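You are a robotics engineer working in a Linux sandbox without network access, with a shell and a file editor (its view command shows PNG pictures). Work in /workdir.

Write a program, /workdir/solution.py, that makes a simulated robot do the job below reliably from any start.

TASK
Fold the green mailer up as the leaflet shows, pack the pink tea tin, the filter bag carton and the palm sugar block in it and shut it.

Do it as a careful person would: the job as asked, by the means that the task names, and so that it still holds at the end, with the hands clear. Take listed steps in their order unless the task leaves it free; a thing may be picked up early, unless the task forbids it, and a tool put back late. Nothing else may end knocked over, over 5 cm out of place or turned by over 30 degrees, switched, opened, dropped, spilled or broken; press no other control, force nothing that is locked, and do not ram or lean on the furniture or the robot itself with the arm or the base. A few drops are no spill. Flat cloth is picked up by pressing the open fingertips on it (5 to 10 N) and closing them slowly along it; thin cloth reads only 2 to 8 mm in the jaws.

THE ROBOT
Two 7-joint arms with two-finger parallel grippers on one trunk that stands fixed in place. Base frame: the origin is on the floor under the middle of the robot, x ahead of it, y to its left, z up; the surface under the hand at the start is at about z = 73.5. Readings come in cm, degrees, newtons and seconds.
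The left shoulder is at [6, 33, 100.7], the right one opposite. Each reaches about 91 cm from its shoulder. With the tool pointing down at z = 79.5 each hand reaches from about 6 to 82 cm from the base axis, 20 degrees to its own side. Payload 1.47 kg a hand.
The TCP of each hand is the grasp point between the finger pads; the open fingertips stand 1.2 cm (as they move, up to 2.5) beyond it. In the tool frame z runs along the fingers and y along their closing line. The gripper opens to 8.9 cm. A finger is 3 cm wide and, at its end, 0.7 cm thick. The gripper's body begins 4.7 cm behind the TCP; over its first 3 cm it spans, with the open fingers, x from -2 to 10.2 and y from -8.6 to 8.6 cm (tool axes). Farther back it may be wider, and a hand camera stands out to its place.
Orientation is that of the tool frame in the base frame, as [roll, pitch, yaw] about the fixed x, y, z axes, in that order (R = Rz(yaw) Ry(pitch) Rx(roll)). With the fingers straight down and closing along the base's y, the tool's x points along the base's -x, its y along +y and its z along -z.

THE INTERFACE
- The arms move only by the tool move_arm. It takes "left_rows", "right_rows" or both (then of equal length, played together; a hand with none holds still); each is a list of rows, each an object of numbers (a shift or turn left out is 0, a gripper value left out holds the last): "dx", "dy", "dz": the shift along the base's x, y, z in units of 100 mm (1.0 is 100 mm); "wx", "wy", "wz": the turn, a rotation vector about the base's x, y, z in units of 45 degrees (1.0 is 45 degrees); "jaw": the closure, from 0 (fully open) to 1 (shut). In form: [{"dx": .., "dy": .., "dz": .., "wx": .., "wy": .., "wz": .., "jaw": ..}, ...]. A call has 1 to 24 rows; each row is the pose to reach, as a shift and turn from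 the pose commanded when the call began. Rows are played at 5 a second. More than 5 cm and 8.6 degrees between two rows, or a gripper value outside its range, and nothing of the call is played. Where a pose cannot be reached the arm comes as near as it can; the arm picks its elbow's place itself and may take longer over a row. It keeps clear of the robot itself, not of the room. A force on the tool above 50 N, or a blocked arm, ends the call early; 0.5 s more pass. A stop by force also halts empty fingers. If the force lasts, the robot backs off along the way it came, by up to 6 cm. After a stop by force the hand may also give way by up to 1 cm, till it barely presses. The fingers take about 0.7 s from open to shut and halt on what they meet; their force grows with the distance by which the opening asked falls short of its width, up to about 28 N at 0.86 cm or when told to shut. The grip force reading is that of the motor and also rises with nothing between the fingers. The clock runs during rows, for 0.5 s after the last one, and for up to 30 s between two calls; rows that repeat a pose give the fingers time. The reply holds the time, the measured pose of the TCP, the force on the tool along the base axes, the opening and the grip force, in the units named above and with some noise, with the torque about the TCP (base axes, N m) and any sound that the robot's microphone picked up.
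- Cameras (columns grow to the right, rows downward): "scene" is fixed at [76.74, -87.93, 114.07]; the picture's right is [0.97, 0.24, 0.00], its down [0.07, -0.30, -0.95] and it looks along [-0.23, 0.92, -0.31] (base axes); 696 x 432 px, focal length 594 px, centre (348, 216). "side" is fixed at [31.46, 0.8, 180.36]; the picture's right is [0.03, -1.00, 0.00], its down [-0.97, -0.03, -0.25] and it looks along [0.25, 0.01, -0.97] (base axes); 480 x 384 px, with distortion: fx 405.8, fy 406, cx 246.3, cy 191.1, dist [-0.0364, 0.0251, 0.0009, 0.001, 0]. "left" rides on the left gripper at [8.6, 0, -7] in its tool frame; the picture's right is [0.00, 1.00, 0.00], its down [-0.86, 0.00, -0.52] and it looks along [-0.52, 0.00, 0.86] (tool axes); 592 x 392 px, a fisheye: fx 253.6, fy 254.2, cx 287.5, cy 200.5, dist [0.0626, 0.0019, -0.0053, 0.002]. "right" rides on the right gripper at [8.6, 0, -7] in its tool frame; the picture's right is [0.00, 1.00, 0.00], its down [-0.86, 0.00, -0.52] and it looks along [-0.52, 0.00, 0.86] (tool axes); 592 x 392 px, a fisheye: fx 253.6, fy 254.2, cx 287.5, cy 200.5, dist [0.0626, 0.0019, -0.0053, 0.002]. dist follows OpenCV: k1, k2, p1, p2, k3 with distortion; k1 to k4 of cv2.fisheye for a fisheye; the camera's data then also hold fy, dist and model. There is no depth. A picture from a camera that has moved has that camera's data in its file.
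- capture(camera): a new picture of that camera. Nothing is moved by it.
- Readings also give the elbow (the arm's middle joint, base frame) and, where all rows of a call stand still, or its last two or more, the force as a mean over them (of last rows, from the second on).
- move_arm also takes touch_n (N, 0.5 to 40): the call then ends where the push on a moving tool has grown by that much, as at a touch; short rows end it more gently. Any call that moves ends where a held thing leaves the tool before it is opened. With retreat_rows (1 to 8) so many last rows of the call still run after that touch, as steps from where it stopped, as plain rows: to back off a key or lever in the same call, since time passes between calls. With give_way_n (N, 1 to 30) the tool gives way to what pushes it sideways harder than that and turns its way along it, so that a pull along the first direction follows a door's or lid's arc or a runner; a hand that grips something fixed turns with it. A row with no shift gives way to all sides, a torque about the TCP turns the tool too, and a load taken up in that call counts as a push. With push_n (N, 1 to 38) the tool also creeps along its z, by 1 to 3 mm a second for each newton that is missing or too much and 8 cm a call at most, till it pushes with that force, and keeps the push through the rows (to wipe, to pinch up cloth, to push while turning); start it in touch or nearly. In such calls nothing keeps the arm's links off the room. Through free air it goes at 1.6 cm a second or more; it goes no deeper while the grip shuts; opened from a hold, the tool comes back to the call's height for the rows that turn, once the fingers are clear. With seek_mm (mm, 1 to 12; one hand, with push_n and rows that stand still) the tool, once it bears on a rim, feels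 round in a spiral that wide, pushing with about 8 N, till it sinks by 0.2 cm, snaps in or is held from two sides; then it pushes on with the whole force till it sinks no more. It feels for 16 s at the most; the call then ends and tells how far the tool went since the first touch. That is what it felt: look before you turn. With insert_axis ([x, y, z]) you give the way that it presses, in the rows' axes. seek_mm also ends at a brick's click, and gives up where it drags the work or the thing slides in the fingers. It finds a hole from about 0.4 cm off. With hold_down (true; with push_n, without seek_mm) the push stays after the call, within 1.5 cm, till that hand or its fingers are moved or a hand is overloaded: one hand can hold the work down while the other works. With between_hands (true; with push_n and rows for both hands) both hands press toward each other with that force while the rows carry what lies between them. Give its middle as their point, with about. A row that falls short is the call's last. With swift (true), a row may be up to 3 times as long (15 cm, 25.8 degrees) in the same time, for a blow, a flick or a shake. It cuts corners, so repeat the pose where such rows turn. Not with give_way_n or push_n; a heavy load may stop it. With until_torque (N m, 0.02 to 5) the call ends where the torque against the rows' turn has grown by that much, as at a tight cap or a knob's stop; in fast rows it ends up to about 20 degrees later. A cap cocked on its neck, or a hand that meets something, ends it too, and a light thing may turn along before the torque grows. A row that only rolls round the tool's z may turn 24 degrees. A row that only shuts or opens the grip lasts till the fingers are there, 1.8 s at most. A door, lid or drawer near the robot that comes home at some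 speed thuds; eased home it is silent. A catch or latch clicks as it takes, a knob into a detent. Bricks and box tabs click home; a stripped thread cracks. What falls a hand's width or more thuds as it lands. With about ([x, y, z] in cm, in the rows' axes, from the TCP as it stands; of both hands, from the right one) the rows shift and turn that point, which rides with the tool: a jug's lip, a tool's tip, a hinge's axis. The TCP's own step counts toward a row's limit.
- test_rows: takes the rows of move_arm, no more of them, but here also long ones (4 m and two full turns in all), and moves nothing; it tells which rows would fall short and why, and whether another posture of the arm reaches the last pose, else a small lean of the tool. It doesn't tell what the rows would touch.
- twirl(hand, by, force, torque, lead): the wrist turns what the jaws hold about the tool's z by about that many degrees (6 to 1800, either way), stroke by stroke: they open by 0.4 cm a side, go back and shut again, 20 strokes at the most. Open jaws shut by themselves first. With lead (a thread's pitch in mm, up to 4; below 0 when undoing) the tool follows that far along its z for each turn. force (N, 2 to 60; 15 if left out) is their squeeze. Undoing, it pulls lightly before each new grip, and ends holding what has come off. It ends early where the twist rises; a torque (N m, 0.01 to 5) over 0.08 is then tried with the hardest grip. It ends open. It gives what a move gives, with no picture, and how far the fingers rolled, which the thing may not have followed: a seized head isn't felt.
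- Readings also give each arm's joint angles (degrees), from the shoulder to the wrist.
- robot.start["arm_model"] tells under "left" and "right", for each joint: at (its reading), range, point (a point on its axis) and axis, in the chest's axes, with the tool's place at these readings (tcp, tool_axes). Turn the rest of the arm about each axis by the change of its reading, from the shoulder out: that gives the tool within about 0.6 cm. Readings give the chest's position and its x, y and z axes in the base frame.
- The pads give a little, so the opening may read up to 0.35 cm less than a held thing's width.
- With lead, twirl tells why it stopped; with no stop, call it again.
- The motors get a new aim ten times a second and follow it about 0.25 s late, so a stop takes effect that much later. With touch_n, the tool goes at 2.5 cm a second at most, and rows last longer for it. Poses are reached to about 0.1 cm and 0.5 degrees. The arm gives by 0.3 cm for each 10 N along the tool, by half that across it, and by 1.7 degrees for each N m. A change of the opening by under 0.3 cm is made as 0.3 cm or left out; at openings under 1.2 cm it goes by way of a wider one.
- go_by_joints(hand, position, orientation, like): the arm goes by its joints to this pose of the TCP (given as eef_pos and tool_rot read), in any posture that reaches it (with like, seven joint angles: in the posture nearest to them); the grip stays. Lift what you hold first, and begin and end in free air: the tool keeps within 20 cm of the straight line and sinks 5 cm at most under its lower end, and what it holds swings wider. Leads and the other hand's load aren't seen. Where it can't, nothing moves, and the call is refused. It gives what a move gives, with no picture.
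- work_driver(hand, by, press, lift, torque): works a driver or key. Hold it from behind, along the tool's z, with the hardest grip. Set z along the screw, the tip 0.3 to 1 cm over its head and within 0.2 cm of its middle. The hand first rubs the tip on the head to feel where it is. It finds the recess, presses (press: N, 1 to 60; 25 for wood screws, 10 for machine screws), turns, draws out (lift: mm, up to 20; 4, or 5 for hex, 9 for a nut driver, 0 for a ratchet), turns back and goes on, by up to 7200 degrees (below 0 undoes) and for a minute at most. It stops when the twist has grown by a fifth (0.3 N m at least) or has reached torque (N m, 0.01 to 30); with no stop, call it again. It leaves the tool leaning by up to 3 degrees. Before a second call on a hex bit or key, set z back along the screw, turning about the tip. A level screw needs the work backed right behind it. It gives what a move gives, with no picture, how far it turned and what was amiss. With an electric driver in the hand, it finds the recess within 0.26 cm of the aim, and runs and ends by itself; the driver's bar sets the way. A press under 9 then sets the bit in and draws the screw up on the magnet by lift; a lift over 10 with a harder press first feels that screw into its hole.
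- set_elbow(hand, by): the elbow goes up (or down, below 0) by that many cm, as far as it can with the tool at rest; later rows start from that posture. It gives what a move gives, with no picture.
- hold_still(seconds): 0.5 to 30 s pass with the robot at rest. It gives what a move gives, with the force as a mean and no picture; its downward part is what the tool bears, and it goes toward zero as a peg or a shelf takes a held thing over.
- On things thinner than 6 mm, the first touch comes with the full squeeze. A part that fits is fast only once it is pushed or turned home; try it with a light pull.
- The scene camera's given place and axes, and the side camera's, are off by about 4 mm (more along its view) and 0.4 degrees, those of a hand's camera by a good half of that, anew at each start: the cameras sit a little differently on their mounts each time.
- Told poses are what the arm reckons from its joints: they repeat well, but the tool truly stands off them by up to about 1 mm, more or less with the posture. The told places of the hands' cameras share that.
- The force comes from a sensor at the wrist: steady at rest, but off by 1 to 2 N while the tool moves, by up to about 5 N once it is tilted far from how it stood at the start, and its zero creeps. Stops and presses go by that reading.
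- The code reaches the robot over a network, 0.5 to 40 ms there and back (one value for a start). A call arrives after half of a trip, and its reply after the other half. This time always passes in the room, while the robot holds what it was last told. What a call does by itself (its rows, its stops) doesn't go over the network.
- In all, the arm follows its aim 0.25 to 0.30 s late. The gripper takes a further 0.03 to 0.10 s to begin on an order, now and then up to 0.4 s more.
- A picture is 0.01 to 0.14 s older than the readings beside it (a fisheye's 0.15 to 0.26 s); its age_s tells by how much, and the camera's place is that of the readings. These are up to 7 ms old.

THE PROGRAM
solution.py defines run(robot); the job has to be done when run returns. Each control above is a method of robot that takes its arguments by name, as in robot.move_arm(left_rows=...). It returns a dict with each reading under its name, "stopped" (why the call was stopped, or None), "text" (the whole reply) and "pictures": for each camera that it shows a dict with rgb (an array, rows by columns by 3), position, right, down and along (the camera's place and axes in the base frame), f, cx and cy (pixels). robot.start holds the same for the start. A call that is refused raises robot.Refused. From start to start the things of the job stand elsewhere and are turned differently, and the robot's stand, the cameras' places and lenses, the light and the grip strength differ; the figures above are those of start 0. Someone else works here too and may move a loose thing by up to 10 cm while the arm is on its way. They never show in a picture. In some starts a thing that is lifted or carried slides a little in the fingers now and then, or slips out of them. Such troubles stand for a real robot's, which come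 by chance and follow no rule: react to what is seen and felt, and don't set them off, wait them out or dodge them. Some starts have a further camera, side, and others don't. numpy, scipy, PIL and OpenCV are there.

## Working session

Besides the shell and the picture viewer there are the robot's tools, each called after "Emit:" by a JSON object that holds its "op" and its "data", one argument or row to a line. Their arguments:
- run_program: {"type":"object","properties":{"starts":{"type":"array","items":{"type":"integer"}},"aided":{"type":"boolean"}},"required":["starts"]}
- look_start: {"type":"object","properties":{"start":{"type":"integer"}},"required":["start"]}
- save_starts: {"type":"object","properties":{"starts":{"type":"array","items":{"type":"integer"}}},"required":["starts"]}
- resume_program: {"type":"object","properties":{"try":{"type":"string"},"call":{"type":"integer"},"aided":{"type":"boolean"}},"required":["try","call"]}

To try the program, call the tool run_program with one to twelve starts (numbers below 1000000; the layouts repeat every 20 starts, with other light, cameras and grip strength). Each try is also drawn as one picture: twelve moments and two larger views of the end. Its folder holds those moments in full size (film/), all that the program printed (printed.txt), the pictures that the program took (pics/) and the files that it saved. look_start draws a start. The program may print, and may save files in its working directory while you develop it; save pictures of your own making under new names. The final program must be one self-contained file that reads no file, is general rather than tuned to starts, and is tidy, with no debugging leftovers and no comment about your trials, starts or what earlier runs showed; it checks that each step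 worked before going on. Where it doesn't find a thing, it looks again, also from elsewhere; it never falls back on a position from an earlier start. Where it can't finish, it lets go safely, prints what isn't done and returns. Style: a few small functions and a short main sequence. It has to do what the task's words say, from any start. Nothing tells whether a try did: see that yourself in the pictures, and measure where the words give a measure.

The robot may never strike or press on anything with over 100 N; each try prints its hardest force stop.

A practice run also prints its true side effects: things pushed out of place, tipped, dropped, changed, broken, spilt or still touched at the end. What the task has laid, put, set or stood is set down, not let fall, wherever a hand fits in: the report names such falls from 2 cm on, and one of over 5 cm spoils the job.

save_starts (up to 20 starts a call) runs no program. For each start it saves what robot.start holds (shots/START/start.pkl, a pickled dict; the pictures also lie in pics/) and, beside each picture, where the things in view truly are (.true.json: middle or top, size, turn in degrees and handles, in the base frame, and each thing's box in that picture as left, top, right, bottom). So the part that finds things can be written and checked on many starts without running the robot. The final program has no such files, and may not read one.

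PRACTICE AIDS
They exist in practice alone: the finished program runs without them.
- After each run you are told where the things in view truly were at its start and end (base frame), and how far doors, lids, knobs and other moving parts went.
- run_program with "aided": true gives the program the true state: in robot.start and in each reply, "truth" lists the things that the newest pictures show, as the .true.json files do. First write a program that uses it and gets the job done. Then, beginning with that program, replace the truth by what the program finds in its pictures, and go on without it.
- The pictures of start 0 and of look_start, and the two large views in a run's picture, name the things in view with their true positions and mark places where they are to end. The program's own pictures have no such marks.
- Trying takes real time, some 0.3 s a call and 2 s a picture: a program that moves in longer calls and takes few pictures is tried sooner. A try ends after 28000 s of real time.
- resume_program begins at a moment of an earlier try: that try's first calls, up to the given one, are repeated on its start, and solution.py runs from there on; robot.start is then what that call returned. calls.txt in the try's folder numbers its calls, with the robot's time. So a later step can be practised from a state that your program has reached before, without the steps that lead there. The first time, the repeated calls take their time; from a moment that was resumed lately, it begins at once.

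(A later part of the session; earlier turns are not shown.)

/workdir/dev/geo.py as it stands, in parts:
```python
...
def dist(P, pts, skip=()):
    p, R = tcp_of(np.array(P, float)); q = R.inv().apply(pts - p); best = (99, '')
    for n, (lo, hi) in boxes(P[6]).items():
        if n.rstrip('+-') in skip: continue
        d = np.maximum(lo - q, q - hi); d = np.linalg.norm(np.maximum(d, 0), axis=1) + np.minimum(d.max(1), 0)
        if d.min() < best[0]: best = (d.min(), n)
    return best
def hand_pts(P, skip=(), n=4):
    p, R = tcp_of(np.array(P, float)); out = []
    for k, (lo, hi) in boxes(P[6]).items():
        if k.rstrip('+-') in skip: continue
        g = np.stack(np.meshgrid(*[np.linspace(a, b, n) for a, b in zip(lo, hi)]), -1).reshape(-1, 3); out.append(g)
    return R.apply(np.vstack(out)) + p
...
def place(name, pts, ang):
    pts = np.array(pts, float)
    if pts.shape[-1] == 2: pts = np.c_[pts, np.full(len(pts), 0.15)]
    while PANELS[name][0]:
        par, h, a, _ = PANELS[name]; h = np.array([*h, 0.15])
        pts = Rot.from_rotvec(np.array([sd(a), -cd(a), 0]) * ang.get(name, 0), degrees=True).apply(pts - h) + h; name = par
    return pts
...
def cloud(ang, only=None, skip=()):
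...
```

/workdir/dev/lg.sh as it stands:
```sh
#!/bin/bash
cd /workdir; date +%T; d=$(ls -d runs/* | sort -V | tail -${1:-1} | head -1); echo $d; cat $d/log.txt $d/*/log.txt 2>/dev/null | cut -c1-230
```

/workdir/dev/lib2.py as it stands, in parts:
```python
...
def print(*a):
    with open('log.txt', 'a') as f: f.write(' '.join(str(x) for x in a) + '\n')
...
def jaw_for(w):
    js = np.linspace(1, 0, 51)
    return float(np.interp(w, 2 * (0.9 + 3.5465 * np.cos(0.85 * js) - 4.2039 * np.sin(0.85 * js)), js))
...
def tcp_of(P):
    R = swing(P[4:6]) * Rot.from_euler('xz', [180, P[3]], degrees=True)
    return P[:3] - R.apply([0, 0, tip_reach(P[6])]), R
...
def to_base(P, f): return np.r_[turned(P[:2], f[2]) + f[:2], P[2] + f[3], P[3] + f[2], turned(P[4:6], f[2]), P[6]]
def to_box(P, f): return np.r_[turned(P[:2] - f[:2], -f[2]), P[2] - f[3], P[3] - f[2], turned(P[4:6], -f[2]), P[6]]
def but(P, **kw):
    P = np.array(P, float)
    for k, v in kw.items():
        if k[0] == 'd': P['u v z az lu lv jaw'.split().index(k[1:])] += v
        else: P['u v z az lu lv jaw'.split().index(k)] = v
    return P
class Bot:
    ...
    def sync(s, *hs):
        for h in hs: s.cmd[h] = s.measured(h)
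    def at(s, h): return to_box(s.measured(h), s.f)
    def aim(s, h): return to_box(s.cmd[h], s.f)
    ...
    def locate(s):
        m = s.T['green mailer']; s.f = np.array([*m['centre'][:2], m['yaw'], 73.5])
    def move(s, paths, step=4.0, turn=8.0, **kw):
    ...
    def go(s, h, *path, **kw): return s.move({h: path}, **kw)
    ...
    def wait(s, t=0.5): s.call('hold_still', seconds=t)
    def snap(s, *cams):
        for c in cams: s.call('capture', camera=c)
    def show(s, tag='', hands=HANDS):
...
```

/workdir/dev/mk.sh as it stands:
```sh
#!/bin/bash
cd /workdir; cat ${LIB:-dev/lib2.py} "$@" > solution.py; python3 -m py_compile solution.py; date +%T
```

```bash
cd /workdir && cat > dev/s1.py <<'E'
import sys; sys.path.insert(0,'dev')
from geo import *
from scipy.optimize import minimize
def touch(name, ang, flat, az, lean, jaw=1):
    c, n = place(name, [[*flat, 0], [*flat, -1]], ang); n = n - c
    P = np.array([0, 0, 0, az, *lean, jaw]); R = tcp_of(P)[1]; m = R.inv().apply(n)
    P[:3] = c + n * (1.55 * abs(m[0]) + 0.65 * abs(m[1])); return P
ear='bearR'
ST=[(0,77),(0,86),(25,89),(55,88),(90,80),(125,74),(160,68)]
S=[]
for t,w in ST:
    ang=dict(front=80,back=w,bearR=t); S.append((t,ang,cloud(ang,skip=(ear,'wingL','bearL','fearL','innerL','topL','outerL')),cloud(ang,only=(ear,))))
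def ev(x,show=False):
    ds=[];Ps=[]
    for t,ang,A,E in S:
        o=[np.interp(t,[0,90,160],x[i:9:3]) for i in range(3)]
        P=touch(ear,ang,(12.7,8.3),o[0],o[1:]); Ps.append(P)
        a,b,c=dist(P,A),dist(P,E,('tip','finger')),dist(P,E)
        zmin=hand_pts(P,n=2)[:,2].min()
        ds.append(min(a[0],b[0]+.7,c[0]*2+3,zmin+.5))
        if show: print(t,np.round(P,1),'%.1f %s | %.1f %s | %.1f | %.1f'%(*a,*b,c[0],zmin))
    if show: return Ps
    return -min(min(ds),2)-0.1*np.mean(np.minimum(ds,2))+0.002*np.abs(np.diff(x.reshape(3,3),axis=0)).sum()+0.05*max(0,-8-x[::3].min())+0.05*max(0,x[::3].max()-255)
for az in (0,45,90,150,200,250):
    best=None
    for l in ((40,0),(55,-10)):
        x0=np.array([az,*l,az,30,-15,az,10,-25.])
        r=minimize(ev,x0,method='Nelder-Mead',options=dict(maxfev=350,initial_simplex=np.vstack([x0,x0+15*np.eye(9)])))
        if best is None or r.fun<best.fun: best=r
    print('az',az,round(best.fun,2),np.round(best.x)); 
    if best.fun<-0.7: ev(best.x,True)
E
time python3 dev/s1.py
```

```text
az 0 -1.48 [  3.  40.   7.  -6.  36. -18.  -6.  17. -18.]
0 [12.7  7.4  2.3  2.9 39.8  7.1  1. ] 1.4 tip+ | 1.5 root+ | -0.6 | 1.2
0 [12.7  6.9  2.5  2.9 39.8  7.1  1. ] 1.4 tip+ | 1.6 root+ | -0.4 | 1.4
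25 [12.9  5.5  2.6  0.5 38.7  0.2  1. ] 1.4 tip+ | 2.0 root+ | -0.1 | 1.6
55 [12.4  3.9  2.6 -2.4 37.3 -8.2  1. ] 1.5 tip+ | 2.4 root+ | 0.3 | 1.6
90 [ 10.5   2.7   3.2  -5.8  35.7 -17.9   1. ] 1.9 knuckle- | 3.1 root+ | 0.3 | 2.1
125 [  8.    2.9   3.5  -6.   26.2 -17.9   1. ] 2.5 tip+ | 2.8 root- | 0.1 | 2.6
160 [  5.9   4.8   3.2  -6.2  16.7 -17.9   1. ] 1.6 tip- | 2.4 root- | 0.1 | 2.5
az 45 -1.26 [ 36.  48. -20.  40.  38. -20.  62.  32. -29.]
0 [ 12.7   8.    2.1  36.3  48.1 -19.6   1. ] 1.3 knuckle- | 1.2 root- | -0.5 | 1.0
0 [ 12.7   7.7   2.4  36.3  48.1 -19.6   1. ] 1.7 palm | 1.2 root- | -0.6 | 1.3
25 [ 13.1   6.    2.5  37.3  45.2 -19.7   1. ] 1.2 knuckle- | 1.7 root+ | -0.1 | 1.5
55 [ 12.5   3.9   2.6  38.5  41.8 -19.8   1. ] 1.5 tip+ | 2.5 root- | 0.3 | 1.7
90 [ 10.5   2.7   3.2  39.9  37.8 -19.9   1. ] 2.2 tip+ | 3.0 root- | 0.4 | 2.3
125 [  7.4   3.3   3.4  51.2  34.7 -24.4   1. ] 2.0 tip- | 2.8 root- | 0.1 | 2.8
160 [  5.9   4.7   3.2  62.4  31.7 -28.9   1. ] 1.2 tip- | 3.4 root- | 0.3 | 2.5
az 90 -1.57 [ 91.  55.   6.  91.  51. -24.  98.  -7. -37.]
0 [12.7  8.2  2.1 90.9 54.5  5.9  1. ] 1.6 tip+ | 1.6 root- | -0.0 | 1.2
0 [12.7  7.8  2.4 90.9 54.5  5.9  1. ] 1.6 knuckle- | 1.8 root- | 0.2 | 1.5
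25 [13.1  6.   2.5 91.  53.4 -2.5  1. ] 1.7 knuckle- | 2.3 root- | 0.2 | 1.9
55 [ 12.3   3.8   2.6  91.1  52.1 -12.6   1. ] 1.6 tip+ | 2.8 root- | 0.2 | 1.7
90 [  9.8   2.7   3.2  91.1  50.5 -24.4   1. ] 1.9 knuckle+ | 3.1 root- | 0.2 | 2.0
125 [  7.8   3.    3.5  94.5  21.7 -30.6   1. ] 1.6 cam | 3.1 root- | 0.3 | 2.4
160 [  5.9   4.6   3.3  97.9  -7.2 -36.8   1. ] 1.6 tip+ | 3.5 root- | 0.3 | 2.2
az 150 -1.18 [148.  53. -16. 152.  52. -25. 152.  52. -25.]
0 [ 12.7   7.5   2.2 147.9  52.6 -16.3   1. ] 1.1 tip- | 1.5 root- | -0.4 | 0.9
0 [ 12.7   7.3   2.5 147.9  52.6 -16.3   1. ] 1.2 cam | 1.4 root- | -0.6 | 1.1
25 [ 12.8   5.3   2.6 149.2  52.5 -18.7   1. ] 1.1 tip+ | 1.8 root- | -0.3 | 1.2
55 [ 12.    3.6   2.6 150.7  52.4 -21.7   1. ] 1.2 tip+ | 2.4 root- | 0.2 | 1.3
90 [ 10.2   2.7   3.2 152.5  52.3 -25.1   1. ] 1.7 tip+ | 3.5 root- | 0.3 | 1.8
125 [  7.6   3.2   3.4 152.2  52.  -25.1   1. ] 1.6 body | 3.8 root+ | 0.3 | 2.1
160 [  5.8   5.    3.1 152.   51.7 -25.1   1. ] 1.2 knuckle+ | 2.3 root+ | 0.2 | 1.8
az 200 -1.31 [213.  51. -16. 213.  45. -18. 196.  -3. -25.]
0 [ 12.7   8.    2.1 213.3  51.3 -16.3   1. ] 1.3 palm | 1.3 root+ | -0.5 | 0.9
0 [ 12.7   7.7   2.4 213.3  51.3 -16.3   1. ] 1.3 palm | 1.3 root- | -0.6 | 1.2
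25 [ 13.1   6.    2.5 213.2  49.5 -16.7   1. ] 1.3 tip- | 1.9 root- | -0.1 | 1.3
55 [ 12.5   3.9   2.6 213.2  47.4 -17.1   1. ] 1.4 tip- | 2.8 root- | 0.3 | 1.5
90 [ 10.4   2.7   3.2 213.2  45.  -17.6   1. ] 1.9 tip- | 3.3 root+ | 0.3 | 2.0
125 [  7.9   3.    3.5 204.4  21.2 -21.2   1. ] 2.2 palm | 2.8 root+ | 0.3 | 2.9
160 [  5.8   4.8   3.2 195.5  -2.7 -24.7   1. ] 1.4 tip+ | 2.7 root+ | 0.1 | 2.6
az 250 -1.43 [245.  55.  -6. 245.  47. -18. 255.   5. -22.]
0 [ 12.7   8.2   2.1 245.2  54.9  -5.6   1. ] 1.4 knuckle- | 1.4 root+ | -0.3 | 1.0
0 [ 12.7   7.9   2.4 245.2  54.9  -5.6   1. ] 1.5 palm | 1.5 root+ | -0.2 | 1.3
25 [ 13.1   5.9   2.5 245.2  52.6  -9.    1. ] 1.6 knuckle+ | 2.2 root+ | 0.2 | 1.7
55 [ 12.4   3.9   2.6 245.2  49.9 -13.2   1. ] 1.7 tip- | 2.9 root+ | 0.3 | 1.8
90 [ 10.1   2.7   3.2 245.1  46.8 -18.    1. ] 2.4 tip- | 3.2 root+ | 0.3 | 2.5
125 [  7.6   3.2   3.4 250.1  26.  -20.2   1. ] 2.2 tip+ | 2.5 root+ | 0.2 | 2.8
160 [  6.    4.5   3.3 255.    5.2 -22.3   1. ] 1.4 tip+ | 3.2 root+ | 0.3 | 2.6
real	0m53.302s
user	0m52.788s
sys	0m0.086s
```

```bash
cd /workdir
cat >> dev/steps.py <<'E'
def mirror(P, s):
    P = np.array(P, float)
    return P if s > 0 else P * [-1, 1, 1, -1, -1, 1, 1] + [0, 0, 0, 180, 0, 0, 0]
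def grip_front(b, h, P):
    """P: u, az, lean along u"""
    G = np.array([P[0], -6.0, 3.0, P[1], P[2], 0, jaw_for(4)])
    b.go(h, but(G, z=12, dv=-1), but(G, z=7.5, dv=-1), but(G, dv=-0.6), but(G, jaw=1), but(G, jaw=1)); b.sync(h)
def let_go(b, h):
    b.sync(h); P = b.at(h); b.go(h, but(P, jaw=jaw_for(3.5)), but(P, jaw=jaw_for(3.5)), but(P, jaw=jaw_for(3.5), z=10)); b.sync(h)
def turn_box(b, goal):
    b.locate(); h = 'right'
    b.move({'left': [[0, 28, 25, 90, 0, 0, 1]], 'right': [[-12, -10, 14, 180, 0, 0, 1], [-2, -8, 14, 0, 0, 0, 0.5]]})
    grip_front(b, h, (-2, 0, 0)); b.show('gripped')
    P = b.at(h); f0 = b.f.copy(); goal = np.r_[goal, f0[3]]
    b.go(h, *[to_box(to_base(but(P, dz=0.1), f0 + (goal - f0) * k), f0) for k in np.linspace(0.1, 1, 10)])
    b.f = goal; b.show('turned'); let_go(b, h); b.snap('scene', 'side'); b.show('free')
EAR = [(13.0, 9.3, 2.4, 0, 40, 7), (12.9, 6.9, 2.4, 0, 40, 7), (12.9, 5.3, 2.5, 0, 39, 0), (12.4, 3.7, 2.6, 0, 37, -8), (10.5, 2.5, 2.9, 0, 36, -18), (8.0, 2.8, 3.0, 0, 26, -18), (6.4, 3.8, 3.0, 0, 20, -18), (5.8, 5.0, 3.0, 0, 17, -18)]
def ear(b, h, s, t):
    path = [mirror(np.r_[p, 1] * [1, t, 1, 1, 1, t, 1], s) for p in EAR]; name = ('right ' if s > 0 else 'left ') + ('back' if t > 0 else 'front') + ' ear'
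    b.go(h, but(path[0], du=6 * s, dv=-9 * t, dz=8), but(path[0], du=5 * s, dz=3), path[0]); b.snap('scene'); b.show('behind', [h])
    for P in path[1:]: b.go(h, P, step=1.5); b.show(name, [h])
    b.wait(3); b.show('held')
    b.go(h, but(path[-1], dv=-2 * t, dz=1), but(path[-1], du=s, dv=-3.5 * t, dz=8), step=2); b.show('rest', [h])
E
cat > dev/e10.py <<'E'
def run(robot):
    b = Bot(robot); b.locate()
    turn_box(b, (48, 21, -90)); b.locate()
    grip_front(b, 'right', (4, 0, 25)); b.show('grip'); b.go('right', *[b.aim('right')] * 2, push_n=12, hold_down=True, insert_axis=[0, 0, -1]); b.show('held'); b.locate()
    ear(b, 'left', -1, 1); ear(b, 'left', -1, -1); b.snap('scene', 'side', 'left')
E
dev/mk.sh dev/steps.py dev/e10.py
```

```text
15:21:41
```

Emit:
{"op": "resume_program", "data": {
  "try": "023_start16",
  "call": 48,
  "aided": true
}}

```text
start 16: the program ran to its end; ended at 133 s after 34 calls; force stops 0; side effects: mailer front is still touched; picture: runs/024_start16/film.png
truly, at the start (base frame, cm): green mailer middle [50.2, 12.3, 73.6], turned 1.0 degrees; pink tea tin middle [57.5, -29.0, 75.4], turned 13.0 degrees; green mailer inside top [50.2, 12.7, 73.8], turned 1.0 degrees; filter bag carton middle [56.1, -20.1, 75.3], turned 4.0 degrees; palm sugar block middle [54.7, -11.2, 75.3], turned 12.0 degrees; order board middle [56.1, -20.1, 73.9], turned 9.0 degrees; green mailer left outer wall middle [37.7, 12.0, 73.6], turned to -0.0 degrees (shut 90.0, open 0.0); green mailer left wall top middle [34.2, 11.9, 73.6], turned to -0.0 degrees (shut 90.0, open 0.0); green mailer left inner wall middle [30.8, 11.9, 73.6], turned to -0.0 degrees (shut 90.0, open 0.0); green mailer left back ear middle [38.4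, 21.0, 73.6], turned to 0.0 degrees (shut 90.0, open 0.0); green mailer left front ear middle [38.8, 3.1, 73.6], turned to -0.0 degrees (shut 90.0, open 0.0); green mailer front wall middle [50.4, 3.3, 73.6], turned to 0.0 degrees (shut 90.0, open 0.0); green mailer back wall middle [50.0, 21.4, 73.6], turned to -0.0 degrees (shut 90.0, open 0.0); green mailer right front ear middle [62.0, 3.7, 73.6], turned to -0.0 degrees (shut 90.0, open 0.0); green mailer left lid wing middle [39.3, 30.1, 73.6], turned to 0.0 degrees (shut 90.0, open 0.0); green mailer lid middle [49.8, 30.3, 73.6], turned to -0.0 degrees (shut 90.0, open 0.0)
truly, at the end (base frame, cm): green mailer middle [48.0, 21.1, 73.6], turned -89.0 degrees; pink tea tin middle [57.5, -29.0, 75.4], turned 13.0 degrees; green mailer inside top [48.4, 21.2, 73.8], turned -89.0 degrees; filter bag carton middle [56.1, -20.1, 75.3], turned 4.0 degrees; palm sugar block middle [54.7, -11.2, 75.3], turned 12.0 degrees; green mailer front wall middle [42.0, 21.1, 76.8], turned to 89.8 degrees (shut 90.0, open 0.0); green mailer right front ear middle [42.1, 9.5, 76.7], turned to -0.9 degrees (shut 90.0, open 0.0); green mailer left front ear middle [44.5, 29.7, 76.7], turned to 98.8 degrees (shut 90.0, open 0.0); green mailer right outer wall middle [48.1, 8.6, 73.7], turned to 0.5 degrees (shut 90.0, open 0.0); green mailer left back ear middle [52.9, 30.2, 77.6], turned to 89.1 degrees (shut 90.0, open 0.0); green mailer left lid wing middle [59.4, 31.8, 84.3], turned to 0.4 degrees (shut 90.0, open 0.0); green mailer right wall top middle [48.2, 5.2, 73.7], turned to 0.9 degrees (shut 90.0, open 0.0); green mailer left outer wall middle [47.8, 33.6, 73.7], turned to 0.2 degrees (shut 90.0, open 0.0); green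 mailer back wall middle [55.4, 21.2, 76.4], turned to 61.6 degrees (shut 90.0, open 0.0); green mailer lid middle [59.5, 21.3, 84.3], turned to 0.6 degrees (shut 90.0, open 0.0); green mailer right back ear middle [55.5, 9.6, 76.3], turned to -1.3 degrees (shut 90.0, open 0.0)
truly, parts that move: green mailer left outer wall turns from 90 (shut) to 0 (open) degrees: -0 at the start, -6.3 to 0.6 on the way, 0.2 at the end; green mailer left wall top turns from 90 (shut) to 0 (open) degrees: -0 at the start, -11.1 to 0.3 on the way, 0.3 at the end; green mailer left inner wall turns from 90 (shut) to 0 (open) degrees: -0 at the start, -12.2 to -0 on the way, 0 at the end; green mailer left back ear turns from 90 (shut) to 0 (open) degrees: 0 at the start, -1.6 to 157 on the way, 89.1 at the end; green mailer left front ear turns from 90 (shut) to 0 (open) degrees: -0 at the start, -4.2 to 172 on the way, 98.8 at the end; green mailer front wall turns from 90 (shut) to 0 (open) degrees: 0 at the start, 0 to 136.7 on the way, 89.8 at the end; green mailer back wall turns from 90 (shut) to 0 (open) degrees: -0 at the start, -0.4 to 135.6 on the way, 61.6 at the end; green mailer right front ear turns from 90 (shut) to 0 (open) degrees: -0 at the start, -4.2 to -0 on the way, -0.9 at the end
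```

```bash
cd /workdir && dev/lg.sh
```

```text
15:23:44
runs/024_start16
#3 92s gripped: L[0.02,28.00,25.06] F[-0.3,-0.3,-0.1] R[-2.00,-5.91,3.09] F[-0.1,-0.2,0.3] | box 0.0,0.0,0.1 y0 | BW=71.0 FW=89.7 LBE=-1.4 LFE=-1.0 RFE=-1.0 TF=1.4
#4 97s turned: L[-19.31,1.83,25.06] F[-0.0,-0.3,0.0] R[-1.91,-5.93,3.15] F[-0.3,-0.2,0.2] | box 0.1,-0.0,0.1 y0 t1 | BW=68.8 FW=89.4 LBE=-1.4 LFE=-1.0 RBE=-1.3 RFE=-1.0
#7 99s free: L[-19.29,1.82,25.06] F[0.2,-0.3,0.1] R[-1.94,-5.93,10.08] F[0.1,0.3,0.3] | box 0.1,-0.0,0.0 y0 | BW=68.7 FW=78.3 LBE=-1.4 LFE=-1.0 RFE=-1.0 TF=1.4
#8 102s grip: L[-19.43,1.85,25.05] F[-0.0,-0.2,-0.3] R[3.95,-5.98,2.94] F[-0.0,-0.2,0.2] | box -0.0,-0.1,0.1 y0 | BW=67.8 FW=89.7 LFE=-1.0 RBE=-1.3 RFE=-1.0
#9 103s held: L[-19.42,1.83,25.06] F[-0.0,-0.1,-0.2] R[3.86,-5.93,2.89] F[2.9,-2.3,9.7] | box -0.1,-0.1,0.0 y0 | BW=67.8 FW=90.0 LFE=-1.0 RBE=-1.3 RFE=-1.0
#11 106s behind: L[-13.09,9.31,2.55] F[1.8,1.0,0.1] | box -0.1,0.1,0.1 y0 | BW=67.7 FW=89.9 LBE=-1.3 RBE=-1.3 RFE=-1.0
#12 107s left back ear: L[-13.05,6.83,2.49] F[1.1,2.0,-0.3] | box -0.1,0.1,0.1 y0 | BW=82.0 FW=89.9 LBE=12.3 LFE=-1.0 RFE=-1.0
#13 109s left back ear: L[-12.93,5.29,2.61] F[0.5,2.1,-0.4] | box -0.1,0.1,0.1 y1 | BW=90.2 FW=90.0 LBE=26.9 LFE=-1.0 RFE=-1.0
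#14 110s left back ear: L[-12.64,4.06,2.95] F[-2.3,7.3,0.8] | box -0.2,-0.1,0.2 y1 t2 | BW=93.4 FW=91.9 LBE=40.9 LFE=-1.0 RFE=-1.0
#15 111s left back ear: L[-10.51,2.49,3.03] F[0.3,1.8,-0.5] | box -0.1,0.0,0.1 y1 | BW=89.8 FW=89.9 LBE=90.5 LFE=-1.0 RFE=-1.0
#16 112s left back ear: L[-8.08,2.70,3.12] F[-0.3,1.1,-0.5] | box -0.1,0.0,0.1 y1 | BW=76.9 FW=89.9 LBE=125.1 LFE=-1.0 RFE=-1.0
#17 113s left back ear: L[-6.38,3.79,3.16] F[0.5,0.9,-0.3] | box -0.1,0.1,0.0 y0 | BW=68.1 FW=89.9 LBE=145.3 LFE=-1.0 RFE=-1.0
#18 114s left back ear: L[-5.77,4.97,3.08] F[0.4,0.3,-0.2] | box -0.1,0.1,0.0 y0 | BW=62.0 FW=89.9 LBE=157.0 LFE=-1.0 RFE=-1.0
#19 117s held: L[-5.80,4.97,3.10] F[0.5,0.6,0.1] R[3.83,-5.78,2.82] F[1.6,-2.2,11.1] | box -0.1,0.1,0.0 y0 | BW=61.7 FW=89.8 LBE=156.7 LFE=-1.0 RFE=-1.0
#20 119s rest: L[-6.82,1.42,11.03] F[0.7,0.6,-0.4] | box -0.1,0.1,0.0 y0 | BW=61.6 FW=89.8 LBE=89.2 LFE=-1.0 RBE=-1.3 RFE=-1.0
#22 121s behind: L[-12.97,-9.35,2.43] F[1.4,1.4,-0.3] | box -0.1,0.1,0.0 y0 | BW=61.6 FW=89.7 LBE=89.2 LFE=-1.0 RBE=-1.3 RFE=-1.0
#23 122s left front ear: L[-12.90,-6.96,2.49] F[1.5,0.9,-0.4] | box -0.1,0.1,0.0 y0 | BW=61.6 FW=89.7 LBE=89.2 LFE=4.0 RBE=-1.3 RFE=-1.0
#24 123s left front ear: L[-12.91,-5.33,2.60] F[1.2,0.4,0.5] | box -0.1,0.2,0.0 y0 | BW=61.6 FW=89.8 LBE=89.2 LFE=24.4 RBE=-1.3 RFE=-1.0
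#25 124s left front ear: L[-12.43,-3.75,2.69] F[0.7,-0.1,0.7] | box 0.0,0.2,0.0 y0 | BW=61.6 FW=89.9 LBE=89.2 LFE=51.3 RBE=-1.3 RFE=-1.0
#26 125s left front ear: L[-10.54,-2.56,2.98] F[0.4,-0.1,0.6] | box 0.0,0.2,0.0 y0 | BW=61.6 FW=89.8 LBE=89.2 LFE=88.5 RFE=-1.0
#27 126s left front ear: L[-8.06,-2.80,3.17] F[0.1,0.6,0.9] | box -0.1,0.2,0.1 y0 | BW=61.6 FW=89.8 LBE=89.2 LFE=134.9 RBE=-1.3 RFE=-1.0
#28 127s left front ear: L[-6.43,-3.82,3.14] F[0.2,1.1,0.5] | box -0.1,0.2,0.1 y0 | BW=61.6 FW=89.7 LBE=89.2 LFE=163.2 RBE=-1.3 RFE=-1.0
#29 127s left front ear: L[-6.08,-4.65,3.23] F[-3.7,6.7,0.5] | box -0.2,-0.1,0.1 y2 | BW=61.6 FW=89.3 LBE=89.1 LFE=172.0 RBE=-1.3 RFE=-1.0
#30 131s held: L[-6.04,-4.76,3.22] F[-3.4,5.3,0.8] R[3.86,-5.94,2.78] F[4.6,-3.7,12.4] | box -0.2,-0.2,0.0 y2 | BW=61.6 FW=89.4 LBE=89.1 LFE=172.0 RBE=-1.3 RFE=-1.0
#31 133s rest: L[-6.75,-1.55,11.09] F[1.4,0.2,0.7] | box -0.1,0.1,0.0 y1 | BW=61.6 FW=89.8 LBE=89.1 LFE=98.9 RBE=-1.3
```

```bash
cd /workdir && cat dev/lib2.py
```

```text
import numpy as np, cv2, time
from scipy.spatial.transform import Rotation as Rot
HANDS = ('left', 'right')
def print(*a):
    with open('log.txt', 'a') as f: f.write(' '.join(str(x) for x in a) + '\n')
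def sd(a): return np.sin(np.radians(a))
def cd(a): return np.cos(np.radians(a))
def wrap(a): return (a + 180) % 360 - 180
def azimuth(v): return np.degrees(np.arctan2(v[1], v[0]))
def turned(v, a): return np.array([v[0] * cd(a) - v[1] * sd(a), v[0] * sd(a) + v[1] * cd(a)])
def tip_reach(jaw): return 1.2 + 3.5465 * np.sin(0.85 * jaw) + 4.2039 * (np.cos(0.85 * jaw) - 1)
def jaw_for(w):
    js = np.linspace(1, 0, 51)
    return float(np.interp(w, 2 * (0.9 + 3.5465 * np.cos(0.85 * js) - 4.2039 * np.sin(0.85 * js)), js))
def swing(lean): return Rot.from_rotvec([-lean[1], lean[0], 0], degrees=True)
def tcp_of(P):
    R = swing(P[4:6]) * Rot.from_euler('xz', [180, P[3]], degrees=True)
    return P[:3] - R.apply([0, 0, tip_reach(P[6])]), R
def pose_of(p, R, jaw):
    up = -R.apply([0, 0, 1]); lean = turned([np.degrees(np.arccos(min(up[2], 1))), 0], azimuth(up))
    return np.r_[p - up * tip_reach(jaw), azimuth((swing(lean).inv() * R).apply([1, 0, 0])), lean, jaw]
def to_base(P, f): return np.r_[turned(P[:2], f[2]) + f[:2], P[2] + f[3], P[3] + f[2], turned(P[4:6], f[2]), P[6]]
def to_box(P, f): return np.r_[turned(P[:2] - f[:2], -f[2]), P[2] - f[3], P[3] - f[2], turned(P[4:6], -f[2]), P[6]]
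def but(P, **kw):
    P = np.array(P, float)
    for k, v in kw.items():
        if k[0] == 'd': P['u v z az lu lv jaw'.split().index(k[1:])] += v
        else: P['u v z az lu lv jaw'.split().index(k)] = v
    return P
class Bot:
    def __init__(s, robot):
        s.r = robot; s.last = robot.start; s.T = {}; s.note(); s.n = 0
        s.f = np.array([0, 0, 0, 73.5]); s.shoulder = {'left': np.array([6, 33.]), 'right': np.array([6, -33.])}
        s.jaw = {h: jaw_for(s.last[h + '_opening']) for h in HANDS}
        s.cmd = {}; s.sync(*HANDS); s.trace = []
    def note(s):
        s.fresh = set()
        for t in s.last.get('truth') or []:
            k = t['name'].replace('green mailer ', ''); s.T[k] = t; s.fresh.add(k)
    def call(s, name, **kw):
        s.last = {**s.last, 'stopped': None, **getattr(s.r, name)(**kw)}; s.note(); s.n += 1
        for l in s.last['text'].split('\n'):
            if not l.startswith(('left_', 'right_', 'time', 'chest', 'taken', 'stops so far')) and 'joints allow' not in l and 'as much as was asked' not in l:
                print('   !', s.n, l[:200])
        return s.last
    def measured(s, h):
        P = pose_of(np.array(s.last[h + '_eef_pos']), Rot.from_euler('xyz', s.last[h + '_tool_rot'], degrees=True), s.jaw[h])
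        near = azimuth(P[:2] - s.shoulder[h]) + s.last[h + '_joint angles'][6] * (1 if h == 'left' else -1)
        P[3] = near + wrap(P[3] - near)
        return P
    def sync(s, *hs):
        for h in hs: s.cmd[h] = s.measured(h)
    def at(s, h): return to_box(s.measured(h), s.f)
    def aim(s, h): return to_box(s.cmd[h], s.f)
    def force(s, h): F = s.last[h + '_force']; return np.r_[turned(F, -s.f[2]), F[2]]
    def locate(s):
        m = s.T['green mailer']; s.f = np.array([*m['centre'][:2], m['yaw'], 73.5])
    def move(s, paths, step=4.0, turn=8.0, **kw):
        full = {}
        for h, path in paths.items():
            full[h] = [s.cmd[h]]
            for w in path:
                P = to_base(np.array(w, float), s.f); prev = full[h][-1]
                near = prev[3] if abs(wrap(P[3] - prev[3])) < 25 else azimuth(P[:2] - s.shoulder[h])
                P[3] = near + wrap(P[3] - near); full[h].append(P)
        rows = {h: [] for h in full}
        for i in range(1, max(map(len, full.values()))):
            seg = {h: (p[min(i, len(p)) - 1], p[min(i, len(p) - 1)]) for h, p in full.items()}
            n = max(int(np.ceil(max(np.linalg.norm((b - a)[:3]) / step, np.linalg.norm((b - a)[3:6]) / turn, abs(b - a)[6] * 4, 1) - 1e-6)) for a, b in seg.values())
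            for h, (a, b) in seg.items(): rows[h] += list(np.linspace(a, b, n + 1)[1:])
        M = len(rows[h]); size = int(np.ceil(M / np.ceil(M / 21)))
        for i in range(0, M, size):
            args = {}
            for h in rows:
                p0, R0 = tcp_of(s.cmd[h]); args[h + '_rows'] = []
                for P in rows[h][i:i + size]:
                    p, R = tcp_of(P); vals = np.r_[(p - p0) / 10, (R * R0.inv()).as_rotvec(degrees=True) / 45, np.clip(P[6], 0, 1)]
                    args[h + '_rows'].append(dict(zip('dx dy dz wx wy wz jaw'.split(), vals.tolist())))
                s.cmd[h] = P; s.jaw[h] = P[6]
            s.call('move_arm', **args, **kw)
            if s.last['stopped'] or 'out of reach' in s.last['text'] or 'push_n' in kw:
                s.sync(*rows)
                if s.last['stopped']: return False
        return True
    def go(s, h, *path, **kw): return s.move({h: path}, **kw)
    def hold(s, h, P, n=22):
        s.go(h, but(P, dz=3), but(P, dz=0.5)); s.go(h, *[s.aim(h)] * 3, push_n=n, hold_down=True, insert_axis=[0, 0, -1])
    def unhold(s, h, up=3):
        s.sync(h); s.go(h, but(s.at(h), dz=up), step=1.5); s.sync(h)
    def wait(s, t=0.5): s.call('hold_still', seconds=t)
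    def snap(s, *cams):
        for c in cams: s.call('capture', camera=c)
    def show(s, tag='', hands=HANDS):
        ab = lambda k: ''.join(w[0] for w in k.split()).upper() if ' ' in k else k
        ang = ' '.join(f"{ab(k)}={t['now']:.1f}" for k, t in sorted(s.T.items()) if 'now' in t and k in s.fresh and abs(t['now']) > 0.9)
        m = s.T.get('green mailer'); box = ''
        if m and 'green mailer' in s.fresh:
            q = turned(np.array(m['centre'][:2]) - s.f[:2], -s.f[2]); box = f"box {q[0]:.1f},{q[1]:.1f},{m['centre'][2] - 73.6:.1f} y{wrap(m['yaw'] - s.f[2]):.0f}" + (f" t{m['tilt']}" if m['tilt'] else '')
        f = lambda v, n=2: ','.join(f'{x:.{n}f}' for x in v)
        hs = ' '.join(f"{h[0].upper()}[{f(s.at(h)[:3])}] F[{f(s.force(h), 1)}]" for h in hands)
        print(f"#{s.n} {s.last['time']:.0f}s {tag}: {hs} | {box} | {ang}")
def other(h): return HANDS[h == 'left']
```

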